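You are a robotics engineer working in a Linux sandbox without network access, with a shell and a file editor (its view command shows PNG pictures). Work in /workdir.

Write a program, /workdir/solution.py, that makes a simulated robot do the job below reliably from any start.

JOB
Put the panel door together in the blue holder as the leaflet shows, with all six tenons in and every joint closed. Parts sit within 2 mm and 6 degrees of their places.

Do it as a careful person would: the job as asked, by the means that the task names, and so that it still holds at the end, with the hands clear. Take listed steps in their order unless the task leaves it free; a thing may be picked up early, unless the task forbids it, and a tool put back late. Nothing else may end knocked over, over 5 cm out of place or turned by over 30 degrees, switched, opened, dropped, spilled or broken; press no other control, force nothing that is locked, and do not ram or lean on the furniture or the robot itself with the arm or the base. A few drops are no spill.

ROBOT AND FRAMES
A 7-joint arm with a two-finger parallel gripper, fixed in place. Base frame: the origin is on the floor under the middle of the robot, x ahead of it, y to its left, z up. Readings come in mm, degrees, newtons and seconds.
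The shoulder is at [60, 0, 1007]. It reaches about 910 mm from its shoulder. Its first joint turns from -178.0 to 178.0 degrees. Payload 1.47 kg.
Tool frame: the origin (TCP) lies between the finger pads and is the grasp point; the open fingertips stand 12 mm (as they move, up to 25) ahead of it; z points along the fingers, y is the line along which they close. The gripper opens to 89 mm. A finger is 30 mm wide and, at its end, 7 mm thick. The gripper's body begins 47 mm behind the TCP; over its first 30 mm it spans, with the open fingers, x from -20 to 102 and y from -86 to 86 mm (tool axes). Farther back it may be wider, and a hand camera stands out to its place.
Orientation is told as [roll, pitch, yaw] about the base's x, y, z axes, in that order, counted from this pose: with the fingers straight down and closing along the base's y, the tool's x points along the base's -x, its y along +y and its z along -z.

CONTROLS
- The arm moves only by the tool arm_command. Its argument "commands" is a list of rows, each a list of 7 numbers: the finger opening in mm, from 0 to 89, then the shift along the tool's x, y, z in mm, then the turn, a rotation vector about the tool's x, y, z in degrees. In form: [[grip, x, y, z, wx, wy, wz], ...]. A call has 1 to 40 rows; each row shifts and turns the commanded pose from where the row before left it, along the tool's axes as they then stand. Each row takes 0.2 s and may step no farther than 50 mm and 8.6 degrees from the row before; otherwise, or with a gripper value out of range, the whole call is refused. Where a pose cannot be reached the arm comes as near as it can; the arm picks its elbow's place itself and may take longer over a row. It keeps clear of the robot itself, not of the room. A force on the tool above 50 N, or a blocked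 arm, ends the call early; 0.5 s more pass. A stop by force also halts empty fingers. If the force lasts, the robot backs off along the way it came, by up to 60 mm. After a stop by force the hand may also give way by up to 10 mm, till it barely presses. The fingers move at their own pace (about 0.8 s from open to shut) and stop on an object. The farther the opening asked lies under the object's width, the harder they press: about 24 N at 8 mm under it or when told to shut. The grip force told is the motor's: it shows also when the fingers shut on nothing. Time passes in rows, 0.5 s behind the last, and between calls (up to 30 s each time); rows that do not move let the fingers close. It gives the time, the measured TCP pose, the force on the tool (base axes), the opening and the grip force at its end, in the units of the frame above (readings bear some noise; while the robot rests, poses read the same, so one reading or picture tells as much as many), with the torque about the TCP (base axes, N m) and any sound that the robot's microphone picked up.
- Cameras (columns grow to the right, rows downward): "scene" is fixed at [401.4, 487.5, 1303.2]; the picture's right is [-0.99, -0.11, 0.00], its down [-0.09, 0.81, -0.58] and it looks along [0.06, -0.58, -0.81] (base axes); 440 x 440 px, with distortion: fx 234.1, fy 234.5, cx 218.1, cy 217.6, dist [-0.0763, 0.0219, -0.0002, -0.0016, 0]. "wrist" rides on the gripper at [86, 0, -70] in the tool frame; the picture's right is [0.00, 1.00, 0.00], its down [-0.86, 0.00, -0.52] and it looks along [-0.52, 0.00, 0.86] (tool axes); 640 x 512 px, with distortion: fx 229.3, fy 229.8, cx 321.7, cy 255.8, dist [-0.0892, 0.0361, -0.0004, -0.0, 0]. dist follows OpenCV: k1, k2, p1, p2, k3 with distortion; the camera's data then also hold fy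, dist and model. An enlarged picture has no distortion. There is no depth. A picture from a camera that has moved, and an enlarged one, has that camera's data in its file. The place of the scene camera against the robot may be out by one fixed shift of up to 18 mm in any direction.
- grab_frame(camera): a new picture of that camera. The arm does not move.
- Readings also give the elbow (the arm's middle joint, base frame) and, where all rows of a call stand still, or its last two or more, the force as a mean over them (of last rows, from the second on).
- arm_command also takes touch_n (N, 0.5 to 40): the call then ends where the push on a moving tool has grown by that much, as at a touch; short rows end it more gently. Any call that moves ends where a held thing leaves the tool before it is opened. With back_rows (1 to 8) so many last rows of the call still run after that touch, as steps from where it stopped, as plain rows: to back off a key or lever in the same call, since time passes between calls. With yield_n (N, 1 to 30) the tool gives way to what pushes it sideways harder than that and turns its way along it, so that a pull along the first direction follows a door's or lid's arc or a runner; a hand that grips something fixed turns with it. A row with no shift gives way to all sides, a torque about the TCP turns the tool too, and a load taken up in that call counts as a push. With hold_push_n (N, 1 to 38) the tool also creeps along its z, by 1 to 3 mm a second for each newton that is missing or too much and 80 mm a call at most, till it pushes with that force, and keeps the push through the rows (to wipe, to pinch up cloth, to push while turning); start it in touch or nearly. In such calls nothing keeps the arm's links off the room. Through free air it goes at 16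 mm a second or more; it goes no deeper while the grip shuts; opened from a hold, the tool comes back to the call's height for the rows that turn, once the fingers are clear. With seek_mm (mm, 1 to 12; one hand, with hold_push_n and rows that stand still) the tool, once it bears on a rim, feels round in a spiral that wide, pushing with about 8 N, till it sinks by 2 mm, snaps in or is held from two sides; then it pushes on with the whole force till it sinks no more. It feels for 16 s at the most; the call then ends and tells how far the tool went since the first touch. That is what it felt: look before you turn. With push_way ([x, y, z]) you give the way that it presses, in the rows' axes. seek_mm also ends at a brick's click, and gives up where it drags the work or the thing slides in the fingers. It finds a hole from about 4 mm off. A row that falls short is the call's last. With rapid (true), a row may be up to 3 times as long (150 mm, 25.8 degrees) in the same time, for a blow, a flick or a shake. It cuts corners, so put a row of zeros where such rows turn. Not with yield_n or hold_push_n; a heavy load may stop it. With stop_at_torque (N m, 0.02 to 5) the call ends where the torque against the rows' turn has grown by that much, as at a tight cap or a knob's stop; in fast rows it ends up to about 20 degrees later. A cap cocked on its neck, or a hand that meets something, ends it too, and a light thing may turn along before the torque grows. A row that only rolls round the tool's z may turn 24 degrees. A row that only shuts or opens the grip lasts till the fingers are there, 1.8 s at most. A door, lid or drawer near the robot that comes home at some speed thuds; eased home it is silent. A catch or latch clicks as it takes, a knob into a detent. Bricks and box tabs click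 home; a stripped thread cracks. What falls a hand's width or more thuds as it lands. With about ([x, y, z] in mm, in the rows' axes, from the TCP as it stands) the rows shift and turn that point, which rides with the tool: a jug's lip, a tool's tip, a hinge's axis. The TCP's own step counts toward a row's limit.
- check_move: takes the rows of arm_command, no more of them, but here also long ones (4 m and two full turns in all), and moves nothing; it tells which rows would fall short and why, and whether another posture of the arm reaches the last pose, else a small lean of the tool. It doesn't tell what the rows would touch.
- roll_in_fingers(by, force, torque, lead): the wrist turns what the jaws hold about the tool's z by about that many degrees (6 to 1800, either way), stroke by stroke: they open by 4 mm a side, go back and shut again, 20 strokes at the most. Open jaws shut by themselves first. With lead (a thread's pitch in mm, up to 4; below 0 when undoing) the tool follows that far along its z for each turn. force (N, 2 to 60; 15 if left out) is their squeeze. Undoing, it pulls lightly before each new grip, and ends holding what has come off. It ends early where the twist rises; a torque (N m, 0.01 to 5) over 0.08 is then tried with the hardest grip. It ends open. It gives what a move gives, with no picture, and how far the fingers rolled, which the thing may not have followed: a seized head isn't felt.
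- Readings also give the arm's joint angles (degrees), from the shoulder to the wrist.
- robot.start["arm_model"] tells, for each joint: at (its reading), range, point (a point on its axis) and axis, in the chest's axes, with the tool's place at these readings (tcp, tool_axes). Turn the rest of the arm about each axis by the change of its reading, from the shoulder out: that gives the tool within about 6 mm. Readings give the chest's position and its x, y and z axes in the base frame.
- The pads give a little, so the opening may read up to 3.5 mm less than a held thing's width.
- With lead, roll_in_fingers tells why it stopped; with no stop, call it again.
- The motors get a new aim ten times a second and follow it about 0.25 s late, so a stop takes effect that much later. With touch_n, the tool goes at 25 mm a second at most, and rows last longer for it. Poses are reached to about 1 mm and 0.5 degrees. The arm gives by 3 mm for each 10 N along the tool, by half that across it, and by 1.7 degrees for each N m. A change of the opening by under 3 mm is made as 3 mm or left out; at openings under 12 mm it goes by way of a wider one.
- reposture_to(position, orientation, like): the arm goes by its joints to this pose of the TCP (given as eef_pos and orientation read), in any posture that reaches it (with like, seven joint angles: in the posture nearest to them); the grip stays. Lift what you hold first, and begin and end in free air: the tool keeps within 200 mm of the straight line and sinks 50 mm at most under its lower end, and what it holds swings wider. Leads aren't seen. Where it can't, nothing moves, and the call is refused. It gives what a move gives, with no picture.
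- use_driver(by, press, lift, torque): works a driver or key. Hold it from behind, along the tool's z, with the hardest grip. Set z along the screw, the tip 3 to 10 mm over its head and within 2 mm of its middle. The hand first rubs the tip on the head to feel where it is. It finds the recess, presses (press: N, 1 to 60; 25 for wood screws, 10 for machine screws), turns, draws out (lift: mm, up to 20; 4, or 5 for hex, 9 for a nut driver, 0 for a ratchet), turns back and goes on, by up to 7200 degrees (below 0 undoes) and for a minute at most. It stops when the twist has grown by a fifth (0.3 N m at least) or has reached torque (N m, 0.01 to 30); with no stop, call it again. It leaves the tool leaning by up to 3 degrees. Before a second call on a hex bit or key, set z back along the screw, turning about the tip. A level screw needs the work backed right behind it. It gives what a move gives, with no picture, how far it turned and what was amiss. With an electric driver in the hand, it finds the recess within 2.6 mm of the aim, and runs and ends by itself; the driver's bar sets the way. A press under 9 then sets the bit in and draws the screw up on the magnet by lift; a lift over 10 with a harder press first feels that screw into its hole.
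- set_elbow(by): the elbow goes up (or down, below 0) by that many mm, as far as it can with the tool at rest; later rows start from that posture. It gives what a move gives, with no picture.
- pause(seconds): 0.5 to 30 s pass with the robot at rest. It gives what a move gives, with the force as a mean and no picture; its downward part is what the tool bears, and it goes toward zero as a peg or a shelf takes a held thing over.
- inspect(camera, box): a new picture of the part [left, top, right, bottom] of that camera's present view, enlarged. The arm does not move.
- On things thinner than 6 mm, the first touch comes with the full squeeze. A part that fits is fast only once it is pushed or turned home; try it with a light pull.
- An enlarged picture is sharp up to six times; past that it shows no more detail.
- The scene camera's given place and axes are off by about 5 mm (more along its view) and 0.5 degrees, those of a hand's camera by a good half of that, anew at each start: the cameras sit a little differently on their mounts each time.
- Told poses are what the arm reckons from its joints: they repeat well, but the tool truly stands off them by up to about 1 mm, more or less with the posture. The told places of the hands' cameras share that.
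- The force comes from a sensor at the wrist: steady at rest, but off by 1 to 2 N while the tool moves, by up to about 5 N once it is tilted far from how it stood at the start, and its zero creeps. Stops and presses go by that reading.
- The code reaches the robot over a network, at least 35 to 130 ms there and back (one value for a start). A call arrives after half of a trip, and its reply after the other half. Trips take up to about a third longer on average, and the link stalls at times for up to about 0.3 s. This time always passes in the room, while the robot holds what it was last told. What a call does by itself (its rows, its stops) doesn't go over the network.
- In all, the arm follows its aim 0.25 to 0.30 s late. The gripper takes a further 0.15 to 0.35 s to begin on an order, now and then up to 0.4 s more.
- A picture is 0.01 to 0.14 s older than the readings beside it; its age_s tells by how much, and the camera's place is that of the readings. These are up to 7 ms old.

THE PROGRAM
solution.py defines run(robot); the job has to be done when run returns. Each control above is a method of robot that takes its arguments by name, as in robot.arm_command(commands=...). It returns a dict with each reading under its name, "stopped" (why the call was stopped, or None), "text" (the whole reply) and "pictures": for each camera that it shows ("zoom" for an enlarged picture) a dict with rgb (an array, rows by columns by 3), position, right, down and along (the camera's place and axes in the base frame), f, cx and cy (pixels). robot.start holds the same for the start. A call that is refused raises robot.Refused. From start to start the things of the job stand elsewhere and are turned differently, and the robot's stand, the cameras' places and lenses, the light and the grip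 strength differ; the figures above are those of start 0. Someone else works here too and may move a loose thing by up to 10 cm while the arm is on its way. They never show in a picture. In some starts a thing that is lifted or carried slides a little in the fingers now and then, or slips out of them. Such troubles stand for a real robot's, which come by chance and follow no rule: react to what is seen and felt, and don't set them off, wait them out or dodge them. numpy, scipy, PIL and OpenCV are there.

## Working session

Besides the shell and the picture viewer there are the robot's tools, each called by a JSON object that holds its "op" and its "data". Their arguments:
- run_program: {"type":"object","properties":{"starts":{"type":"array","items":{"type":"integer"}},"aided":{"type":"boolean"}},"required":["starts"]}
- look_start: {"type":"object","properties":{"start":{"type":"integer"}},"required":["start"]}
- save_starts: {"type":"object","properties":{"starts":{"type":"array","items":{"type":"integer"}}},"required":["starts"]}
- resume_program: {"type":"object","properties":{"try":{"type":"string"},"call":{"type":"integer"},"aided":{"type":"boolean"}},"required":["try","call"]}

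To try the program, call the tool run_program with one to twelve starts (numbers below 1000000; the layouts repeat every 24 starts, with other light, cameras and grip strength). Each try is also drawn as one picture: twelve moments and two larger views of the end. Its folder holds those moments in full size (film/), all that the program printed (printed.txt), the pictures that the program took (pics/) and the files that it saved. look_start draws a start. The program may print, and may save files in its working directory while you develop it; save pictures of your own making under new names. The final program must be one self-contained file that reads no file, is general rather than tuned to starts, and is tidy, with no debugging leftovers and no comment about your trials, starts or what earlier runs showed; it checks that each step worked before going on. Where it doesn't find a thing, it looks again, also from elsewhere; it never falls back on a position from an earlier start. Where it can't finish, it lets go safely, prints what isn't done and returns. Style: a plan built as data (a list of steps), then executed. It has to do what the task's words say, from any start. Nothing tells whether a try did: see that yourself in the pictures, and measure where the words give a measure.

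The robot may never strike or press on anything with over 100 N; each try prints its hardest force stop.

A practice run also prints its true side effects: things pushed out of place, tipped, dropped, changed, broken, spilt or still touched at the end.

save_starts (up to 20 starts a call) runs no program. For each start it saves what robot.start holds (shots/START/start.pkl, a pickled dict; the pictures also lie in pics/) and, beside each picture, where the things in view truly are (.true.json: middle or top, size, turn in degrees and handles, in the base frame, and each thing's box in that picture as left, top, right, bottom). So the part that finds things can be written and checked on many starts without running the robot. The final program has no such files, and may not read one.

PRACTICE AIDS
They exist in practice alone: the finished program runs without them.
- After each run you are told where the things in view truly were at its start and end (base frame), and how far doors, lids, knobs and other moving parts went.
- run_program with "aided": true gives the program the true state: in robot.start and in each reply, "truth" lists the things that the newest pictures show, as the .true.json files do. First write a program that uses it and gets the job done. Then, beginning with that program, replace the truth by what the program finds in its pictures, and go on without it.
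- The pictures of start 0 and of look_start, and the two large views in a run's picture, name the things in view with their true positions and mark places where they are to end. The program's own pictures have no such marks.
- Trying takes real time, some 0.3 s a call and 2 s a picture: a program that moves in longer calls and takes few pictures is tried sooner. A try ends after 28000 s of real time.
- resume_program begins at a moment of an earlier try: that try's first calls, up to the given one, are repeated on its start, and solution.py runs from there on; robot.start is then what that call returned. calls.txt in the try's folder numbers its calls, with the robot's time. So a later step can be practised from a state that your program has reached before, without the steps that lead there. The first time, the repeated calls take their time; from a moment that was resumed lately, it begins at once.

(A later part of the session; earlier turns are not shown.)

```bash
cd /workdir/dev; cat p8_job.py debug.py; cat off.py truth.py
```

```text
# ---------------------------------------------------------------- the plan

@dataclass(eq=False)
class Seat:
    """Where a part belongs in the holder's frame, how deep it slides in, and where it enters."""
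    shape: Shape
    pose: np.ndarray
    depth: float
    mouths: list


@dataclass
class Step:
    title: str
    seats: list


JOINTS = (-JOINT_SPACING, 0, JOINT_SPACING)
PLAN = [
    Step("lower stile into the holder",
         [Seat(STILE, shift(0, 0, 20), 17.5, [(x, 0, 12) for x in (-150, 150)])]),
    Step("three tenons into the lower stile",
         [Seat(TENON, shift(x, 0, 39.5), 18.5, [(x, 0, 40)]) for x in JOINTS]),
    Step("three rails onto the tenons, grooves inward",
         [Seat(END_RAIL if x else MIDDLE_RAIL, shift(x, 0, 102.5) @ spin(Z * 180 * (x > 0)), 17.5, [(x, 0, 48)])
          for x in JOINTS]),
    Step("two panels down the grooves",
         [Seat(PANEL, shift(x, 0, 101.5), 132.5, [(x + side, 0, 165) for side in (-70, 70)]) for x in (-75, 75)]),
    Step("three tenons into the rails",
         [Seat(TENON, shift(x, 0, 164.5), 18.5, [(x, 0, 165)]) for x in JOINTS]),
    Step("upper stile onto the tenons",
         [Seat(STILE, shift(0, 0, 185) @ spin(X * 180), 17.5, [(x, 0, 172) for x in (-150, 150)])]),
]


# ---------------------------------------------------------------- doing the job

HOVER = 14.0
SEATING_TOLERANCE = 1.3
# Sideways shifts of the aim, along and through the door, for one attempt after another.
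PROBES = [(0, 0), (0, 0), (1.2, 0), (-1.2, 0), (0, 0.9), (0, -0.9), (2.4, 0), (-2.4, 0), (0, 1.8), (0, -1.8)]
MOST_SETBACKS = 14


class Joiner:
    """Carries out the plan, one part after another."""

    def __init__(self, robot):
        self.arm = Arm(robot)
        self.place = Workplace(self.arm)
        self.camera, self.planner = self.place.camera, self.place.planner
        self.held = self.grasp = self.grip = None

    def open_seats(self, step):
        return [seat for seat in step.seats if all(part.seat is not seat for part in self.place.parts)]

    def loose(self):
        return [part for part in self.place.parts if part.seat is None]

    def fitting(self, shape, pose, seat, obstacles):
        """The best transfer of a part to a seat, or None."""
        if seat.shape is not shape:
            return None
        return self.planner.transfer(shape, pose, [self.place.holder @ seat.pose], seat.depth + HOVER, obstacles)

    def parking(self, part, seats):
        """A transfer to a free spot of the board from where the part can go to one of the seats, if any are given."""
        shape, holder = part.shape, self.place.holder
        obstacles = self.place.obstacles(part)
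        standing = Boxes(*(values[obstacles.corners()[:, 2].reshape(-1, 8).max(1) > holder[2, 3] - 5]
                           for values in (obstacles.poses, obstacles.halves)))
        for resting in RESTING:
            poses = [holder @ shift(x, y, BOARD_TOP + np.abs(resting[2, :3]) @ shape.half) @ spin(Z * yaw) @ resting
                     for x in range(-360, 361, 40) for y in range(-200, 81, 20) for yaw in (0, 90)]
            rooms = [shape.hull.at(pose).clearance(standing + shape.hull.at(part.pose), 45)
                     - np.linalg.norm(pose[:2, 3] - self.arm.kinematics.shoulder[:2]) / 100 for pose in poses]
            for index in np.argsort(rooms)[::-1][:12:2]:
                turns = (0, 45, 90, 135, 180, 225, 270, 315) if resting is RESTING[0] else (0, 180)
                goals = [frame((spin(Z * turn) @ poses[index])[:3, :3], poses[index][:3, 3]) for turn in turns]
                goals = [goal for goal in goals if shape.hull.at(goal).clearance(standing) > 8]
                transfer = goals and self.planner.transfer(shape, part.pose, goals, HOVER, obstacles)
                if transfer and (not seats or any(self.fitting(shape, transfer.goal, seat, obstacles) for seat in seats)):
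                    return transfer
        return None

    def advance(self, seats):
        """Fits one part into one of the seats, or moves a part so that this becomes possible."""
        parts = [part for part in self.loose() if any(seat.shape is part.shape for seat in seats)]
        if not parts:
            raise Setback(f"no {seats[0].shape.name} is in sight")
        transfers = [[self.fitting(part.shape, part.pose, seat, self.place.obstacles(part)) for seat in seats]
                     for part in parts]
        costs = np.array([[transfer.cost if transfer else np.inf for transfer in row] for row in transfers])
        # Awkward seats and awkward parts go first, while there is most room; spare parts may wait.
        pairs = [(column.argmin(), j) for j, column in enumerate(costs.T)]
        if len(parts) <= len(seats) or np.isinf(costs).all():
            pairs += [(i, row.argmin()) for i, row in enumerate(costs)]
        tried = []
        for i, j in sorted(pairs, key=lambda pair: -costs[pair]):
            if transfers[i][j]:
                return self.fit_part(parts[i], transfers[i][j], seats[j])
            if np.isinf(costs[i]).all() and i not in tried:
                tried.append(i)
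                if transfer := self.parking(parts[i], seats):
                    return self.park(parts[i], transfer)
        for part, other, seat in itertools.product(parts, self.loose(), seats):
            if other is not part and self.fitting(part.shape, part.pose, seat, self.place.obstacles(part, other)):
                if transfer := self.parking(other, ()):
                    return self.park(other, transfer)
        raise Setback(f"no {parts[0].shape.name} can be taken as it lies")

    def fit_part(self, part, transfer, seat):
        self.arm.opening = transfer.grasp.opening
        correction = self.measure_seat(seat, transfer.tool)
        goal = correction @ transfer.goal
        self.pick(part, transfer.grasp)
        self.insert(goal, seat.depth)
        self.release(goal, seat)

    def park(self, part, transfer):
        self.pick(part, transfer.grasp)
        self.hover_over(transfer.goal, 0)
        self.lower(transfer.goal, 4)
        self.release(transfer.goal, None)

    def measure_seat(self, seat, tool):
        """Looks at what is to take a part; returns how it stands off the drawing."""
        holder = self.place.holder
        hosts = [part for part in self.place.parts if part.seat and part.shape.hull.at(part.seat.pose).clearance(
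            seat.shape.hull.at(seat.pose)) < 1]
        host = assembly([(part.shape, part.seat.pose) for part in hosts] or [(HOLDER, np.eye(4))])
        mouths = sorted(carry(holder, seat.mouths), key=lambda mouth: np.linalg.norm(mouth - self.arm.aim[:3, 3]))
        views = [self.place.look_at(mouth, tool, (32, 32, 10)) for mouth in mouths]
        screens = sum((part.shape.solid.at(part.pose) for part in self.place.parts if part not in hosts), Boxes())
        fit = fit_edges(host, holder, views, (1.2, 1.2, 0.25, 0.1, 0.05, 0.4), screens,
                        frame(holder[:3, :3], np.mean(mouths, 0)))
        if fit.support < 0.6:
            raise Setback("the place for the next part is not as it should be")
        return fit.pose @ inverse(holder)

    def examine(self, part, grasp):
        """Measures a part closely, ending with the hand before it."""
        tool = part.pose @ grasp.tool
        spots = [(x, 0, 0) for x in (-150, 150)] if part.shape is STILE else [grasp.contact]
        spots = sorted(carry(part.pose, spots), key=lambda spot: np.linalg.norm(spot - self.arm.aim[:3, 3]))
        size = min(part.shape.half.max() + 6, 45)
        views = [self.place.look_at(spot, tool, size) for spot in spots]
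        if self.place.forget_moved([self.camera.wide()]):
            raise Setback("a part has been moved")
        self.place.travel(backed(tool))
        views.append(self.camera.zoom(around(carry(part.pose, grasp.contact), size)))
        screens = self.place.screens(part)
        fit = fit_edges(part.shape, part.pose, views, leeway(part.shape, 1.2), screens)
        last = fit_edges(part.shape, fit.pose, views[-1:], leeway(part.shape, 0.2), screens)
        if min(fit.support, last.support) < 0.6:
            self.place.parts.remove(part)
            raise Setback(f"the {part.shape.name} is not where it was")
        part.pose = levelled(fit.pose, 1.0)

    def pick(self, part, grasp):
        self.arm.opening = grasp.opening
        self.examine(part, grasp)
        tool = part.pose @ grasp.tool
        self.place.parts.remove(part)
        self.arm.move(backed(tool, STAND_OFF - 8))
        if self.arm.move(tool, 10, touch_n=6):
            self.arm.set_fingers(0)
        if abs(self.arm.gap - grasp.width) > 3:
            self.let_go(grasp.opening)
            raise Setback(f"the {part.shape.name} was missed")
        # The pads centre the part and square it; along them it stays as it stood.
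        slide = difference(self.arm.tool, tool) * (1, 0, 1, 0, 1, 0)
        self.held, self.grasp, self.grip = part, grasp, nudge(slide) @ inverse(grasp.tool)
        self.arm.move(raised(self.arm.aim, LIFT), 10, touch_n=15)
        self.place.load = part.shape.hull.at(self.grip)
        self.check_grip()

    def check_grip(self):
        if self.arm.gap < self.grasp.width - 3:
            name = self.held.shape.name
            self.held, self.place.load = None, Boxes()
            raise Setback(f"the {name} slipped out of the fingers")

    def measure_grip(self):
        """Finds how the part sits in the fingers."""
        self.check_grip()
        shape, pose = self.held.shape, self.arm.tool @ self.grip
        contact = frame(self.arm.tool[:3, :3], carry(pose, self.grasp.contact))
        corners = shape.hull.at(pose).corners()
        view = self.camera.zoom(np.r_[contact[None, :3, 3], np.clip(
            corners, contact[:3, 3] - (70, 70, 140), contact[:3, 3] + 70)] + 0)
        fits = [fit_edges(shape, pose, [view], spread, axes=contact)
                for spread in ((0.6, 0.2, 0.4, 0.3, 0.6, 0.2), (3, 0.3, 3, 0.4, 4, 0.3))]
        fit = fits[int(fits[1].support > fits[0].support + 0.06)]
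        if fit.support > 0.5:
            self.grip = inverse(view.tool) @ fit.pose
            self.place.load = shape.hull.at(self.grip)

    def hover_over(self, goal, depth):
        self.place.travel(raised(goal, depth + HOVER) @ inverse(self.grip))
        self.measure_grip()

    def lower(self, goal, force):
        """Lowers the held part towards its goal till it bears; returns how far it stays above."""
        above = (self.arm.tool @ self.grip - goal)[2, 3]
        self.arm.move(raised(self.arm.aim, -above - 2 - force / 2), 3, touch_n=force)
        self.check_grip()
        return (self.arm.tool @ self.grip - goal)[2, 3]

    def insert(self, goal, depth):
        """Slides the held part home, feeling about if it meets the rim."""
        self.hover_over(goal, depth)
        for probe in PROBES:
            aim = shift(self.place.holder[:3, :2] @ probe) @ goal
            self.arm.settle_at(raised(aim, depth + 3) @ inverse(self.grip))
            if self.lower(goal, 10) < SEATING_TOLERANCE:
                return
            self.arm.move(raised(aim, depth + 8) @ inverse(self.grip), 10)
            self.measure_grip()
        raise Setback(f"the {self.held.shape.name} does not go in")

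    def let_go(self, opening):
        self.arm.set_fingers(opening)
        self.held, self.place.load = None, Boxes()
        self.arm.move(backed(self.arm.aim), 15)

    def release(self, goal, seat):
        """Lets go of the part and checks that it stays where it was put."""
        part = self.held
        self.let_go(self.grasp.opening)
        view = self.camera.zoom(around(carry(goal, self.grasp.contact), 40))
        fit = fit_edges(part.shape, goal, [view], leeway(part.shape, 0.8), self.place.screens())
        if fit.support < 0.5:
            raise Setback(f"the {part.shape.name} did not stay in place")
        self.place.parts.append(Part(part.shape, goal if seat else levelled(fit.pose), seat))

    def put_down(self):
        """Frees the hand after a setback."""
        if self.held and self.arm.gap < self.grasp.width - 3:
            self.held, self.place.load = None, Boxes()
        if self.held:
            self.held.pose = self.arm.tool @ self.grip
            self.let_go(self.grasp.opening)

    def work(self):
        """Does the steps in their order, taking stock anew after each setback; returns those not done."""
        setbacks, stale = 0, True
        while setbacks <= MOST_SETBACKS:
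            try:
                self.put_down()
                if self.place.holder is None:
                    self.place.find_fixtures()
                elif stale:
                    self.place.take_stock(self.place.wide_views())
                stale = False
                seats = next(filter(None, map(self.open_seats, PLAN)), None)
                if not seats:
                    break
                self.advance(seats)
            except (Setback, self.arm.robot.Refused) as setback:
                print(f"Setback: {setback}.")
                setbacks, stale = setbacks + 1, True
        self.place.travel(self.place.stations()[-1])
        return [step for step in PLAN if self.open_seats(step)]


def run(robot):
    undone = Joiner(robot).work()
    for step in undone:
        print(f"Not done: {step.title}.")
    if not undone:
        print("The door is put together.")


# ======== development harness (not part of the final program)
import pickle, time, sys, traceback
np.set_printoptions(precision=2, suppress=True, linewidth=200)
_LOG = []; _FITS = []; _N = [0, 0.0]; _TRUTH = {}; _PIC = {}
def _log(*a):
    line = '%03d %5.0f ' % tuple(_N) + ' '.join(str(x) for x in a)
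    with open('log.txt', 'a') as f: f.write(line + '\n')
class _Robot:
    def __init__(s, r): s._r = r; s.start = r.start; s.Refused = r.Refused
    def __getattr__(s, name):
        def call(**k):
            _N[0] += 1
            try: out = getattr(s._r, name)(**k)
            except s.Refused as e:
                _log('REFUSED', name, e); raise
            _N[1] = out.get('clock', _N[1])
            for p in (out.get('pictures') or {}).values(): p['call'] = _N[0]
            if out.get('truth'): _TRUTH['now'] = out['truth']
            if name in ('set_elbow',): _log(name, k, out['joint angles'])
            if out.get('stopped'): _log('  stop:', out['stopped'][:150], np.array(out['force']), 'gap', out['finger_gap'])
            for w in ('thud', 'click', 'sound', 'crack'):
                if w in out['text'] and name != 'inspect': _log('  SOUND', [l for l in out['text'].split('\n') if w in l][:1]); break
            return out
        return call
_vi = View.__init__
def _vinit(s, picture, tool, opening, camera):
    _vi(s, picture, tool, opening, camera); s.meta = {k: v for k, v in picture.items() if k != 'rgb'}; s.opening = opening
View.__init__ = _vinit
_fe = fit_edges
def fit_edges(shape, pose, views, spread, screens=Boxes(), axes=None):
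    f = _fe(shape, pose, views, spread, screens, axes); who = sys._getframe(1).f_code.co_name
    if who == '<listcomp>': who = sys._getframe(2).f_code.co_name
    a = pose if axes is None else axes
    d = difference(a, f.pose @ inverse(pose) @ a)
    if who not in ('find_holder', 'find_leaflet', 'search'):
        _log('  fit', who, shape.name, [v.meta.get('call') for v in views][-3:], d, 'sup %.2f n %d' % (f.support, f.points))
    _FITS.append(dict(who=who, name=shape.name, edges=shape.edges, solid=(shape.solid.poses, shape.solid.halves), pose=pose, spread=spread, axes=axes,
                      screens=(screens.poses, screens.halves), views=[(v.meta, v.tool, v.opening) for v in views], mount=views[0].camera.mount,
                      tint=views[0].camera.board_tint, result=f.pose, support=f.support, n=_N[0]))
    return f
def _wrap(cls, name, after):
    g = getattr(cls, name)
    def h(s, *a, **k):
        r = g(s, *a, **k); after(s, r, *a, **k); return r
    setattr(cls, name, h)
def _before(cls, name, fn):
    g = getattr(cls, name)
    def h(s, *a, **k):
        fn(s, *a, **k); return g(s, *a, **k)
    setattr(cls, name, h)
def _pp(p): return '%s@%s yaw%.0f tilt%.1f' % (p.shape.name, p.pose[:3, 3].round(1), heading(p.pose[:3, 0]), angle_between(p.pose[:3, 2], Z))
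_before(Joiner, 'fit_part', lambda s, p, t, seat: _log('FIT', _pp(p), '->', seat.pose[:3, 3], 'w%d lean %.0f/%.0f cost %.1f' % (t.grasp.width, lean_of(p.pose @ t.grasp.tool), lean_of(t.tool), t.cost), t.grasp.contact))
_before(Joiner, 'park', lambda s, p, t: _log('PARK', _pp(p), '->', t.goal[:3, 3], 'w%d lean %.0f/%.0f cost %.1f' % (t.grasp.width, lean_of(p.pose @ t.grasp.tool), lean_of(t.tool), t.cost)))
_wrap(Joiner, 'lower', lambda s, r, goal, force: _log('  lower: above %.2f' % r, 'off', (s.arm.tool @ s.grip - goal)[:2, 3], 'F', s.arm.force))
_wrap(Joiner, 'pick', lambda s, r, p, g: _log('  picked gap', s.arm.gap, 'F', s.arm.force, 'q', s.arm.joints.round()))
_wrap(Arm, 'settle_at', lambda s, r, p: _log('  settled', (s.tool - p)[:3, 3], difference(p, s.tool)[3:], 'bias', (s.aim - p)[:3, 3], 'q', s.joints.round()))
_wrap(Workplace, 'take_stock', lambda s, r, v: _log('STOCK', s.holder[:3, 3], s.leaflet is not None, [_pp(p) for p in s.parts if p.seat is None and (p.shape is not TENON or p.pose[2, 2] < 0.99)], len(s.parts)))
_ev = edge_votes
def edge_votes(*a):
    r = _ev(*a); _log('  votes', r); return r
_fi = Evidence.fill
def _fill(s, shape, pose):
    r = _fi(s, shape, pose)
    if r is not None and r < 0.3 and sys._getframe(1).f_code.co_name == 'forget_moved': _log('  fill', shape.name, pose[:3, 3].round(), round(r, 2))
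    return r
Evidence.fill = _fill
_si = Setback.__init__
def _sinit(s, *a): _log('SETBACK', *a); _si(s, *a)
Setback.__init__ = _sinit
_run = run
def run(robot):
    t0 = time.time()
    try: _run(_Robot(robot))
    except Exception:
        _log(traceback.format_exc()); print(traceback.format_exc()[-600:])
    pickle.dump(_FITS, open('fits.pkl', 'wb')); _log('END real %.0f cpu %.0f' % (time.time() - t0, time.process_time()))
"""offline helpers"""
import pickle,sys,time,glob,os
for f in sorted(glob.glob('/workdir/dev/p[0-9]_*.py')):
    exec(compile(open(f).read(),f,'exec'))
np.set_printoptions(precision=2,suppress=True,linewidth=170)
class Cam:
    def __init__(s): s.mount=np.eye(4)
def load(s,cam=None):
    o=pickle.load(open(f'/workdir/runs/010_start{s}/survey.pkl','rb')); cam=cam or Cam()
    tr={(t['name'],tuple(t['centre'])):t for x in o for t in (x[3] or [])}
    return [View(x[0],x[1],88.8,cam) for x in o],cam,list(tr.values())
def draw(view,items,scale=1,gamma=0.7,screens=Boxes()):
    im=(255*(view.rgb[:,:,::-1]/255.)**gamma).astype(np.uint8)
    im=cv2.resize(im,None,fx=scale,fy=scale,interpolation=cv2.INTER_CUBIC)
    for shape,pose in items:
        _,px,_,_=edge_points(shape,pose,view,screens,600)
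        for u in (px+0.5)*scale-0.5: cv2.circle(im,tuple(np.rint(u*16).astype(int).tolist()),12,(0,255,0),-1,cv2.LINE_AA,4)
    return im
def rectify(view,pose,x0,x1,y0,y1,res):
    xs=np.arange(x0,x1,1/res); ys=np.arange(y1,y0,-1/res)
    P=np.stack([*np.meshgrid(xs,ys),np.zeros((len(ys),len(xs)))],-1)
    im=sample(view.rgb,view.project(carry(pose,P)))
    return (255*(im[:,:,::-1]/255.)**0.7).astype(np.uint8)
def ruler(im,x0,y1,res,step=10):
    im=im.copy(); h,w=im.shape[:2]
    for x in np.arange(np.ceil(x0/step)*step,x0+w/res,step):
        u=int(round((x-x0)*res)); cv2.line(im,(u,0),(u,h),(0,0,255) if x%(5*step) else (0,255,255),1) if x%(5*step)==0 else cv2.line(im,(u,0),(u,8),(0,0,255),1)
        if x%(5*step)==0: cv2.putText(im,'%d'%x,(u+2,20),0,0.45,(0,255,255))
    for y in np.arange(np.floor(y1/step)*step,y1-h/res,-step):
        v=int(round((y1-y)*res)); cv2.line(im,(0,v),(w if y%(5*step)==0 else 8,v),(0,255,255),1)
        if y%(5*step)==0: cv2.putText(im,'%d'%y,(10,v-2),0,0.45,(0,255,255))
    return im
def edge_offsets(shape,cases,reach=4,minlen=0,thresh=0.0):
    """cases: (pose, views, screens). Prints per-edge least-squares offsets in the shape's frame."""
    acc={}
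    for pose,views,screens in cases:
        for v in views:
            loc,px,n,own=edge_points(shape,pose,v,screens,1500)
            if len(loc)<4: continue
            J=np.stack([((v.project(carry(pose,loc+0.01*a))-px)*n).sum(1)/0.01 for a in np.eye(3)],1)
            pl,cl=edge_candidates(v,px,n,reach,1)
            for j,p,c,o in zip(J,pl[:,0],cl[:,0],own):
                if c>0.3: acc.setdefault(o,[]).append((*j,p))
    for o in sorted(acc):
        A=np.array(acc[o]); w=np.ones(len(A))
        if len(A)<12 or np.linalg.norm(shape.edges[o,1]-shape.edges[o,0])<minlen: continue
        for it in range(8):
            x=np.linalg.solve((A[:,:3].T*w)@A[:,:3]+1.0*np.eye(3),(A[:,:3].T*w)@A[:,3]); r=A[:,3]-A[:,:3]@x; w=1/(1+(r/0.6)**2)
        if np.abs(x).max()>=thresh: print(shape.edges[o,0],shape.edges[o,1],'off',x,'n',len(A),'mad %.2f'%np.median(np.abs(r)))
def merged(*shapes):
    m=Shape('m',np.concatenate([s.edges for s in shapes]),[(0,1,0,1,0,1)]); m.solid=sum((s.solid for s in shapes[1:]),shapes[0].solid); return m
import json
def true_things(s):
    T={}
    for f in sorted(glob.glob(f'/workdir/shots/{s}/pics/*.true.json')):
        d=json.load(open(f))
        for t in (d if isinstance(d,list) else d.get('things',d.get('truth'))): T[(t['name'],tuple(t['centre']))]=t
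    return list(T.values())
```

```bash
cd /workdir; ls runs/012_start12 | head; ls runs/012_start12/pics | wc -l; ls runs/012_start12/film; cat summ.txt | cut -c1-260 | head -60; cat runs/012_start12/printed.txt
```

```text
calls.txt
film
film.png
fits.pkl
log.txt
pics
printed.txt
solution.py
372
00_0s.png
01_59s.png
02_84s.png
03_126s.png
04_183s.png
05_228s.png
06_328s.png
07_411s.png
08_576s.png
09_815s.png
10_905s.png
11_1039s.png
=== start 0 [288.0, 414.5, 1020.5] [0.0, 0.0, -0.1] chest [-0.1, 0.1, 1007.0] scene [ 401.4  487.5 1303.2] 229.3 234.1
   panel [582, -220, 818] -90 2;   panel [682, -220, 818] -90 2;   stile [535, 80, 769] -90 180;   stile [605, 71, 769] 103 0;   end rail [746, 457, 811] -11 0;   end rail [783, 205, 811] -77 0;   middle rail [733, 318, 811] -34 0;
    tenons [(520, 315, 767, -90), (520, 365, 767, -90), (520, 415, 767, -90), (575, 315, 767, -90), (575, 365, 767, -90), (575, 415, 767, -90)]
=== start 1 [388.6, 11.8, 1059.9] [-0.1, 0.1, -0.1] chest [0.0, -0.1, 1006.9] scene [ 232.9  636.9 1309.4] 229.3 198.7
   holder [705, 80, 763] -90 0;   panel [582, -220, 818] -90 2;   panel [682, -220, 818] -90 2;   parts board [645, 80, 755] -90 0;   stile [535, 80, 769] -90 180;   stile [610, 80, 769] -90 0;   end rail [644, 448, 811] -19 0;   end rail [870, 351, 793] -5 54
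    tenons [(520, 315, 767, -90), (520, 365, 767, -90), (520, 415, 767, -90), (575, 315, 767, -90), (575, 365, 767, -90), (575, 415, 767, -90)]
=== start 2 [462.5, -25.5, 994.4] [0.0, 0.0, 0.0] chest [-0.0, -0.0, 1006.9] scene [ 227.7  634.5 1307.8] 229.3 186.5
   holder [555, -20, 763] -90 0;   leaflet [793, 71, 873] -90 0;   panel [432, -320, 818] -90 2;   panel [532, -320, 818] -90 2;   parts board [495, -20, 755] -90 0;   stile [385, -20, 769] -90 180;   stile [440, -65, 769] -90 0;   end rail [531, 336, 811] -11
    tenons [(370, 215, 767, -90), (370, 265, 767, -90), (370, 315, 767, -90), (425, 215, 767, -90), (425, 265, 767, -90), (425, 315, 767, -90)]
=== start 3 [488.0, -217.0, 994.4] [0.0, 0.0, 0.0] chest [-0.1, 0.1, 1007.1] scene [  64.3  640.9 1307.4] 229.3 215.6
   ?? {'name': 'blue t-shirt', 'centre': [612.0, -532.0, 758.0], 'corners': [[818.0, -558.0, 761.0], [844.0, -507.0, 750.0], [443.0, -417.0, 748.0], [368.0, -592.0, 748.0]], 'top_z': 796.0, 'own_corners': [[462.0, -647.0, 742.0], [545.0, -521.0, 765.0], [495.0
   holder [605, 30, 763] -90 0;   panel [482, -270, 818] -90 2;   panel [583, -270, 818] -90 2;   parts board [545, 30, 755] -90 0;   stile [435, 30, 769] -90 180;   stile [510, 30, 769] -90 0;   end rail [561, 450, 802] 127 0;   end rail [670, 417, 811] 75 0;
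    tenons [(420, 265, 767, -90), (420, 315, 767, -90), (420, 365, 767, -90), (475, 265, 767, -90), (475, 315, 767, -90), (475, 365, 767, -90)]
=== start 4 [266.4, 420.2, 1003.3] [0.2, 0.0, 0.1] chest [-0.0, -0.0, 1007.1] scene [ 399.9  489.8 1301.7] 229.3 219.2
   holder [555, 180, 763] -90 0;   panel [432, -120, 818] -90 2;   panel [532, -120, 818] -90 2;   parts board [495, 180, 755] -90 0;   stile [385, 180, 769] -90 180;   stile [467, 220, 769] -96 0;   end rail [338, 372, 811] 19 0;   end rail [530, 401, 811] 65
    tenons [(370, 415, 767, -90), (370, 465, 767, -90), (370, 515, 767, -90), (425, 415, 767, -90), (425, 465, 767, -90), (425, 515, 767, -90)]
=== start 5 [408.0, 338.3, 1000.2] [0.0, 0.0, -0.1] chest [0.0, -0.0, 1007.2] scene [  61.   639.4 1305.6] 229.3 237.8
   holder [605, 80, 763] -90 0;   panel [482, -220, 818] -90 2;   panel [582, -220, 818] -90 2;   parts board [545, 80, 755] -90 0;   stile [435, 80, 769] -90 180;   stile [510, 80, 769] -90 0;   end rail [550, 325, 811] -175 0;   end rail [699, 316, 811] -175
    tenons [(420, 315, 767, -90), (420, 365, 767, -90), (420, 415, 767, -90), (475, 315, 767, -90), (475, 365, 767, -90), (475, 415, 767, -90)]
=== start 6 [369.8, 126.6, 1052.9] [-0.1, 0.0, -0.1] chest [0.1, 0.1, 1007.1] scene [  63.8 -639.4 1468.1] 229.3 211.2
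   holder [655, 30, 763] -90 0;   panel [532, -270, 818] -90 2;   panel [632, -270, 818] -90 2;   parts board [595, 30, 755] -90 0;   stile [485, 30, 769] -90 180;   stile [560, 30, 769] -90 0;   end rail [482, 457, 802] -116 0;   end rail [832, 313, 750] 90 9
    tenons [(470, 265, 767, -90), (470, 315, 767, -90), (470, 365, 767, -90), (525, 265, 767, -90), (525, 315, 767, -90), (525, 365, 767, -90)]
=== start 7 [369.5, 98.4, 1079.2] [0.0, 0.0, -0.1] chest [0.2, -0.0, 1007.1] scene [ 402.3 -485.9 1464.6] 229.3 238.4
   holder [655, 80, 763] -90 0;   panel [532, -220, 818] -90 2;   panel [632, -220, 818] -90 2;   parts board [595, 80, 755] -90 0;   stile [485, 80, 769] -90 180;   stile [560, 80, 769] -90 0;   end rail [425, 498, 802] 64 0;   end rail [850, 340, 750] 77 90;
    tenons [(470, 315, 767, -90), (470, 365, 767, -90), (470, 415, 767, -90), (525, 315, 767, -90), (525, 365, 767, -90), (525, 415, 767, -90)]
=== start 8 [335.5, 139.0, 1020.9] [0.0, -0.2, -0.3] chest [-0.1, -0.0, 1006.9] scene [ 405.1  488.8 1303.1] 229.3 227.1
   panel [582, -220, 818] -90 2;   panel [682, -220, 818] -90 2;   parts board [645, 80, 755] -90 0;   stile [535, 80, 769] -90 180;   stile [610, 80, 769] -90 0;   end rail [738, 437, 811] 13 0;   end rail [787, 130, 811] -148 0;   middle rail [752, 318, 811]
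    tenons [(520, 315, 767, -90), (520, 365, 767, -90), (520, 415, 767, -90), (575, 315, 767, -90), (575, 365, 767, -90), (575, 415, 767, -90)]
=== start 9 [477.9, -29.8, 1090.2] [0.0, 0.0, -0.1] chest [-0.2, 0.0, 1007.1] scene [  62.6  491.3 1465.6] 229.3 246.4
   holder [655, -20, 763] -90 0;   panel [532, -320, 818] -90 2;   panel [632, -320, 818] -90 2;   parts board [595, -20, 755] -90 0;   stile [485, -20, 769] -90 180;   stile [560, -20, 769] -90 0;   end rail [590, 201, 811] -123 0;   end rail [744, 333, 811] 
    tenons [(470, 215, 767, -90), (470, 265, 767, -90), (470, 315, 767, -90), (525, 215, 767, -90), (525, 265, 767, -90), (525, 315, 767, -90)]
=== start 10 [502.2, -181.4, 986.7] [0.0, 0.0, -0.1] chest [0.1, 0.1, 1007.0] scene [  62.6  639.  1307.1] 229.3 212.6
   ?? {'name': 'blue t-shirt', 'centre': [562.0, -432.0, 758.0], 'corners': [[768.0, -459.0, 761.0], [793.0, -407.0, 750.0], [393.0, -317.0, 748.0], [318.0, -492.0, 748.0]], 'top_z': 796.0, 'own_corners': [[412.0, -547.0, 742.0], [495.0, -421.0, 765.0], [445.0
   holder [555, 130, 763] -90 0;   panel [432, -170, 818] -90 2;   panel [532, -170, 818] -90 2;   parts board [495, 130, 755] -90 0;   stile [385, 130, 769] -90 180;   stile [460, 130, 769] -90 0;   end rail [468, 357, 811] 112 0;   end rail [630, 476, 811] 7
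    tenons [(370, 365, 767, -90), (370, 415, 767, -90), (370, 465, 767, -90), (425, 365, 767, -90), (425, 415, 767, -90), (425, 465, 767, -90)]
=== start 11 [470.3, 252.8, 1022.3] [0.0, 0.0, 0.0] chest [-0.0, -0.1, 1006.9] scene [  62.7  640.4 1306.2] 229.3 196.1
   holder [655, 130, 763] -90 0;   panel [532, -170, 818] -90 2;   panel [633, -170, 818] -90 2;   parts board [595, 130, 755] -90 0;   stile [485, 130, 769] -90 180;   stile [560, 130, 769] -90 0;   end rail [445, 317, 811] 116 0;   end rail [645, 354, 811] 5
    tenons [(470, 365, 767, -90), (470, 415, 767, -90), (470, 465, 767, -90), (525, 365, 767, -90), (525, 415, 767, -90), (525, 465, 767, -90)]
=== start 12 [387.5, 116.9, 1088.9] [0.0, 0.0, 0.0] chest [0.1, 0.1, 1006.9] scene [  65.2 -489.5 1309.8] 229.3 207.0
   holder [605, 30, 763] -90 0;   panel [482, -270, 818] -90 2;   panel [582, -270, 818] -90 2;   parts board [545, 30, 755] -90 0;   stile [435, 30, 769] -90 180;   stile [510, 30, 769] -90 0;   end rail [518, 383, 811] 99 0;   end rail [614, 410, 811] -164 0
    tenons [(420, 265, 767, -90), (420, 315, 767, -90), (420, 365, 767, -90), (475, 265, 767, -90), (475, 315, 767, -90), (475, 365, 767, -90)]
=== start 13 [375.6, 112.2, 1051.7] [0.1, 0.0, -0.2] chest [0.0, -0.1, 1007.0] scene [  62.7  492.3 1305.2] 229.3 208.5
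   holder [555, 130, 763] -90 0;   panel [432, -170, 818] -90 2;   panel [532, -170, 818] -90 2;   parts board [495, 130, 755] -90 0;   stile [385, 130, 769] -90 180;   stile [460, 130, 769] -90 0;   end rail [435, 557, 802] -142 0;   end rail [613, 356, 811] 
    tenons [(370, 365, 767, -90), (370, 415, 767, -90), (370, 465, 767, -90), (425, 365, 767, -90), (425, 415, 767, -90), (425, 465, 767, -90)]
=== start 14 [396.2, 273.8, 1085.1] [0.1, -0.1, -0.1] chest [0.0, -0.0, 1006.9] scene [  62.7  639.1 1307.2] 229.3 226.9
   panel [532, -270, 818] -90 2;   panel [632, -270, 818] -90 2;   parts board [595, 30, 755] -90 0;   stile [485, 30, 769] -90 180;   stile [560, 30, 769] -90 0;   end rail [640, 266, 811] -176 0;   end rail [729, 119, 811] -145 0;   middle rail [648, 399, 81
    tenons [(470, 265, 767, -90), (470, 315, 767, -90), (470, 365, 767, -90), (525, 265, 767, -90), (525, 315, 767, -90), (525, 365, 767, -90)]
=== start 15 [440.6, 302.0, 1031.5] [0.0, 0.0, 0.0] chest [0.0, 0.1, 1006.8] scene [  64.1 -638.6 1309.1] 229.3 206.9
   holder [555, -20, 763] -90 0;   panel [432, -320, 818] -90 2;   panel [533, -320, 818] -90 2;   parts board [495, -20, 755] -90 0;   stile [385, -20, 769] -90 180;   stile [460, -20, 769] -90 0;   end rail [455, 396, 802] 2 0;   end rail [684, 251, 802] 99 
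    tenons [(370, 215, 767, -90), (370, 265, 767, -90), (370, 315, 767, -90), (425, 215, 767, -90), (425, 265, 767, -90), (425, 315, 767, -90)]
=== start 16 [255.2, 414.9, 1031.1] [0.0, 0.0, -0.1] chest [0.1, -0.2, 1006.9] scene [ 395.1 -486.6 1464.6] 229.3 207.3
   panel [432, -170, 818] -90 2;   panel [532, -170, 818] -90 2;   stile [385, 130, 769] -90 180;   stile [460, 130, 769] -90 0;   end rail [331, 348, 811] -136 0;   end rail [686, 465, 802] 74 0;   middle rail [601, 495, 811] -77 0;
    tenons [(370, 365, 767, -90), (370, 415, 767, -90), (370, 465, 767, -90), (425, 365, 767, -90), (425, 415, 767, -90), (425, 465, 767, -90)]
=== start 17 [418.4, 25.3, 1025.4] [0.0, 0.0, -0.1] chest [-0.0, -0.1, 1006.9] scene [  61.1 -637.6 1467. ] 229.3 184.7
   holder [655, -20, 763] -90 0;   panel [532, -320, 818] -90 2;   panel [632, -320, 818] -90 2;   parts board [595, -20, 755] -90 0;   stile [485, -20, 769] -90 180;   stile [560, -20, 769] -90 0;   end rail [626, 204, 811] 0 0;   end rail [724, 402, 802] -22
    tenons [(470, 215, 767, -90), (470, 265, 767, -90), (470, 315, 767, -90), (525, 215, 767, -90), (525, 265, 767, -90), (525, 315, 767, -90)]
=== start 18 [353.1, 152.8, 1031.3] [-0.1, 0.0, 0.0] chest [-0.2, -0.0, 1007.1] scene [  62.  -639.4 1306.3] 229.3 202.7
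   holder [655, -20, 763] -90 0;   panel [532, -320, 818] -90 2;   panel [632, -320, 818] -90 2;   parts board [595, -20, 755] -90 0;   stile [485, -20, 769] -90 180;   stile [560, -20, 769] -90 0;   end rail [733, 70, 811] -56 0;   end rail [846, 339, 760] -1
    tenons [(470, 215, 767, -90), (470, 265, 767, -90), (470, 315, 767, -90), (525, 215, 767, -90), (525, 265, 767, -90), (525, 315, 767, -90)]
=== start 19 [395.1, 184.7, 1023.2] [0.0, 0.0, 0.0] chest [-0.1, -0.1, 1007.0] scene [  54.1 -636.4 1464.5] 229.3 180.6
Setback: the tenon was missed.
Setback: the tenon is not where it was.
Setback: the tenon was missed.
Setback: the tenon was missed.
Setback: no tenon is in sight.
Setback: no tenon is in sight.
Setback: no tenon is in sight.
Setback: no tenon is in sight.
Setback: no tenon is in sight.
Setback: the tenon is not where it was.
Setback: no tenon can be taken as it lies.
Setback: no tenon can be taken as it lies.
Setback: no tenon can be taken as it lies.
Setback: the tenon is not where it was.
Setback: no tenon can be taken as it lies.
Not done: three tenons into the rails.
Not done: upper stile onto the tenons.
```

```bash
cd /workdir; grep -n -E "FIT|SETBACK|STOCK|PARK|SOUND|lower:" runs/012_start12/log.txt | cut -c1-220
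```

```text
32:028    62 STOCK [605.07  31.07 758.93] True ['panel@[ 582.5 -269.2  818. ] yaw-90 tilt2.4', 'panel@[ 482.3 -269.4  818. ] yaw-90 tilt2.6', 'stile@[509.6  30.9 769.1] yaw90 tilt0.0', 'stile@[434.8  31.  768.3] yaw90 ti
33:028    62 FIT stile@[509.6  30.9 769.1] yaw90 tilt0.0 -> [ 0.  0. 20.] w20 lean 0/0 cost 0.3 [ 0.  0. 10.]
42:050    94   lower: above 12.71 off [ 0.59 -0.99] F [ 0.6 -0.2 -0.3]
47:056   101   lower: above 1.09 off [-0.38 -0.08] F [-0.3 -0.6  0.8]
49:059   104 FIT tenon@[419.4 365.7 766.9] yaw-90 tilt0.0 -> [150.    0.   39.5] w8 lean 0/0 cost 0.5 [ 0.  0. 13.]
58:077   144   lower: above 0.68 off [ 0.85 -0.43] F [-0.1 -0.2  1. ]
60:080   146 FIT tenon@[419.5 315.7 766.9] yaw-90 tilt0.0 -> [ 0.   0.  39.5] w8 lean 0/0 cost 0.5 [ 0.  0. 13.]
69:098   176   lower: above 19.03 off [ 0.21 -0.54] F [ 0.5 -0.5  0.9]
74:105   183   lower: above 18.93 off [0.77 0.16] F [ 0.6 -0.5  0.6]
79:112   190   lower: above 19.06 off [ 1.97 -1.84] F [ 0.7 -0.2  3.3]
84:119   196   lower: above 19.13 off [0.21 0.89] F [ 0.  -0.1  1.1]
89:126   203   lower: above 19.39 off [ 1.76 -0.15] F [ 0.4 -0.1  0.6]
94:132   208   lower: above 19.29 off [-0.21  0.01] F [ 0.4 -0.1  0.7]
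99:139   216   lower: above 0.74 off [-0.12 -2.55] F [ 0.1 -0.3  1.2]
101:142   219 FIT tenon@[474.5 315.8 766.9] yaw-90 tilt0.0 -> [-150.     0.    39.5] w8 lean 0/0 cost 0.4 [ 0.  0. 13.]
110:160   244   lower: above 0.25 off [0.33 0.85] F [ 0.2 -0.5  0.7]
112:163   247 FIT end rail@[517.2 383.1 812.2] yaw100 tilt0.0 -> [-150.     0.   102.5] w20 lean 0/0 cost 0.3 [ 0.  0. 49.]
121:181   281   lower: above 0.43 off [ 0.72 -0.64] F [ 0.1 -0.1  1.2]
123:184   284 FIT middle rail@[634.2 269.9 811.9] yaw-174 tilt0.0 -> [  0.    0.  102.5] w20 lean 0/0 cost 0.3 [ 0.  0. 49.]
133:202   313   lower: above 0.24 off [0.36 0.15] F [ 0.2 -0.6  0.9]
135:205   316 FIT end rail@[613.3 409.7 812.8] yaw-165 tilt180.0 -> [150.    0.  102.5] w20 lean 0/0 cost 0.3 [ -0.   0. -49.]
144:223   351   lower: above 0.29 off [ 1.2  -0.23] F [ 0.  -0.2  1. ]
146:226   354 FIT panel@[ 482.3 -269.4  818. ] yaw-90 tilt2.6 -> [ 75.    0.  101.5] w6 lean 3/0 cost 0.3 [ 0.  0. 58.]
155:247   392   lower: above 1.03 off [0.79 0.24] F [-0.2 -0.8  1. ]
157:250   395 FIT panel@[ 582.5 -269.2  818. ] yaw-90 tilt2.4 -> [-75.    0.  101.5] w6 lean 2/0 cost 0.3 [ 0.  0. 58.]
166:271   444   lower: above 1.06 off [0.87 0.19] F [-0.1 -0.4  0.5]
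168:274   446 FIT tenon@[474.4 365.8 766.9] yaw-90 tilt0.0 -> [-150.     0.   164.5] w8 lean 0/0 cost 1.7 [ 0.  0. 16.]
173:286   466 SETBACK the tenon was missed
174:298   482 STOCK [605.07  31.07 758.93] True ['stile@[434.8  31.  768.3] yaw90 tilt180.0'] 13
175:298   482 PARK tenon@[523.2 493.6 757.3] yaw171 tilt4.1 -> [ 405.53 -209.32  766.93] w20 lean 31/30 cost 3.7
178:303   509 SETBACK the tenon is not where it was
179:315   526 STOCK [605.07  31.07 758.93] True ['stile@[434.8  31.  768.3] yaw90 tilt180.0'] 12
180:315   526 FIT tenon@[419.6 265.7 766.9] yaw-90 tilt0.0 -> [-150.     0.   164.5] w8 lean 0/0 cost 1.7 [ 0.  0. 16.]
184:327   562 SETBACK the tenon was missed
185:339   579 STOCK [605.07  31.07 758.93] True ['stile@[434.8  31.  768.3] yaw90 tilt180.0'] 11
186:339   579 FIT tenon@[474.6 265.8 766.9] yaw-90 tilt0.0 -> [-150.     0.   164.5] w8 lean 0/0 cost 1.7 [ 0.  0. 16.]
190:351   617 SETBACK the tenon was missed
191:363   633 STOCK [605.07  31.07 758.93] True ['stile@[434.8  31.  768.3] yaw90 tilt180.0'] 10
192:363   633 SETBACK no tenon is in sight
193:375   669 STOCK [605.07  31.07 758.93] True ['stile@[434.8  31.  768.3] yaw90 tilt180.0'] 10
194:375   669 SETBACK no tenon is in sight
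195:387   708 STOCK [605.07  31.07 758.93] True ['stile@[434.8  31.  768.3] yaw90 tilt180.0'] 10
196:387   708 SETBACK no tenon is in sight
197:399   745 STOCK [605.07  31.07 758.93] True ['stile@[434.8  31.  768.3] yaw90 tilt180.0'] 10
198:399   745 SETBACK no tenon is in sight
199:411   780 STOCK [605.07  31.07 758.93] True ['stile@[434.8  31.  768.3] yaw90 tilt180.0'] 10
200:411   780 SETBACK no tenon is in sight
201:423   820 STOCK [605.07  31.07 758.93] True ['stile@[434.8  31.  768.3] yaw90 tilt180.0', 'tenon@[512.5 496.6 756.2] yaw169 tilt8.1', 'tenon@[ 669.9 -457.   753.4] yaw138 tilt99.6'] 12
202:423   820 PARK tenon@[512.5 496.6 756.2] yaw169 tilt8.1 -> [ 405.53 -209.32  766.93] w20 lean 37/45 cost 3.8
205:428   854 SETBACK the tenon is not where it was
206:440   871 STOCK [605.07  31.07 758.93] True ['stile@[434.8  31.  768.3] yaw90 tilt180.0', 'tenon@[ 669.9 -457.   753.4] yaw138 tilt99.6'] 11
207:440   871 SETBACK no tenon can be taken as it lies
208:452   908 STOCK [605.07  31.07 758.93] True ['stile@[434.8  31.  768.3] yaw90 tilt180.0', 'tenon@[ 669.9 -457.   753.4] yaw138 tilt99.6'] 11
209:452   908 SETBACK no tenon can be taken as it lies
210:464   940 STOCK [605.07  31.07 758.93] True ['stile@[434.8  31.  768.3] yaw90 tilt180.0', 'tenon@[ 669.9 -457.   753.4] yaw138 tilt99.6'] 11
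211:464   940 SETBACK no tenon can be taken as it lies
212:476   974 STOCK [605.07  31.07 758.93] True ['stile@[434.8  31.  768.3] yaw90 tilt180.0', 'tenon@[ 669.9 -457.   753.4] yaw138 tilt99.6'] 12
213:476   974 PARK tenon@[526.8 493.3 757.1] yaw168 tilt3.1 -> [ 405.53 -209.32  766.93] w20 lean 33/30 cost 3.6
216:481   998 SETBACK the tenon is not where it was
217:493  1015 STOCK [605.07  31.07 758.93] True ['stile@[434.8  31.  768.3] yaw90 tilt180.0', 'tenon@[ 669.9 -457.   753.4] yaw138 tilt99.6'] 11
218:493  1015 SETBACK no tenon can be taken as it lies
```

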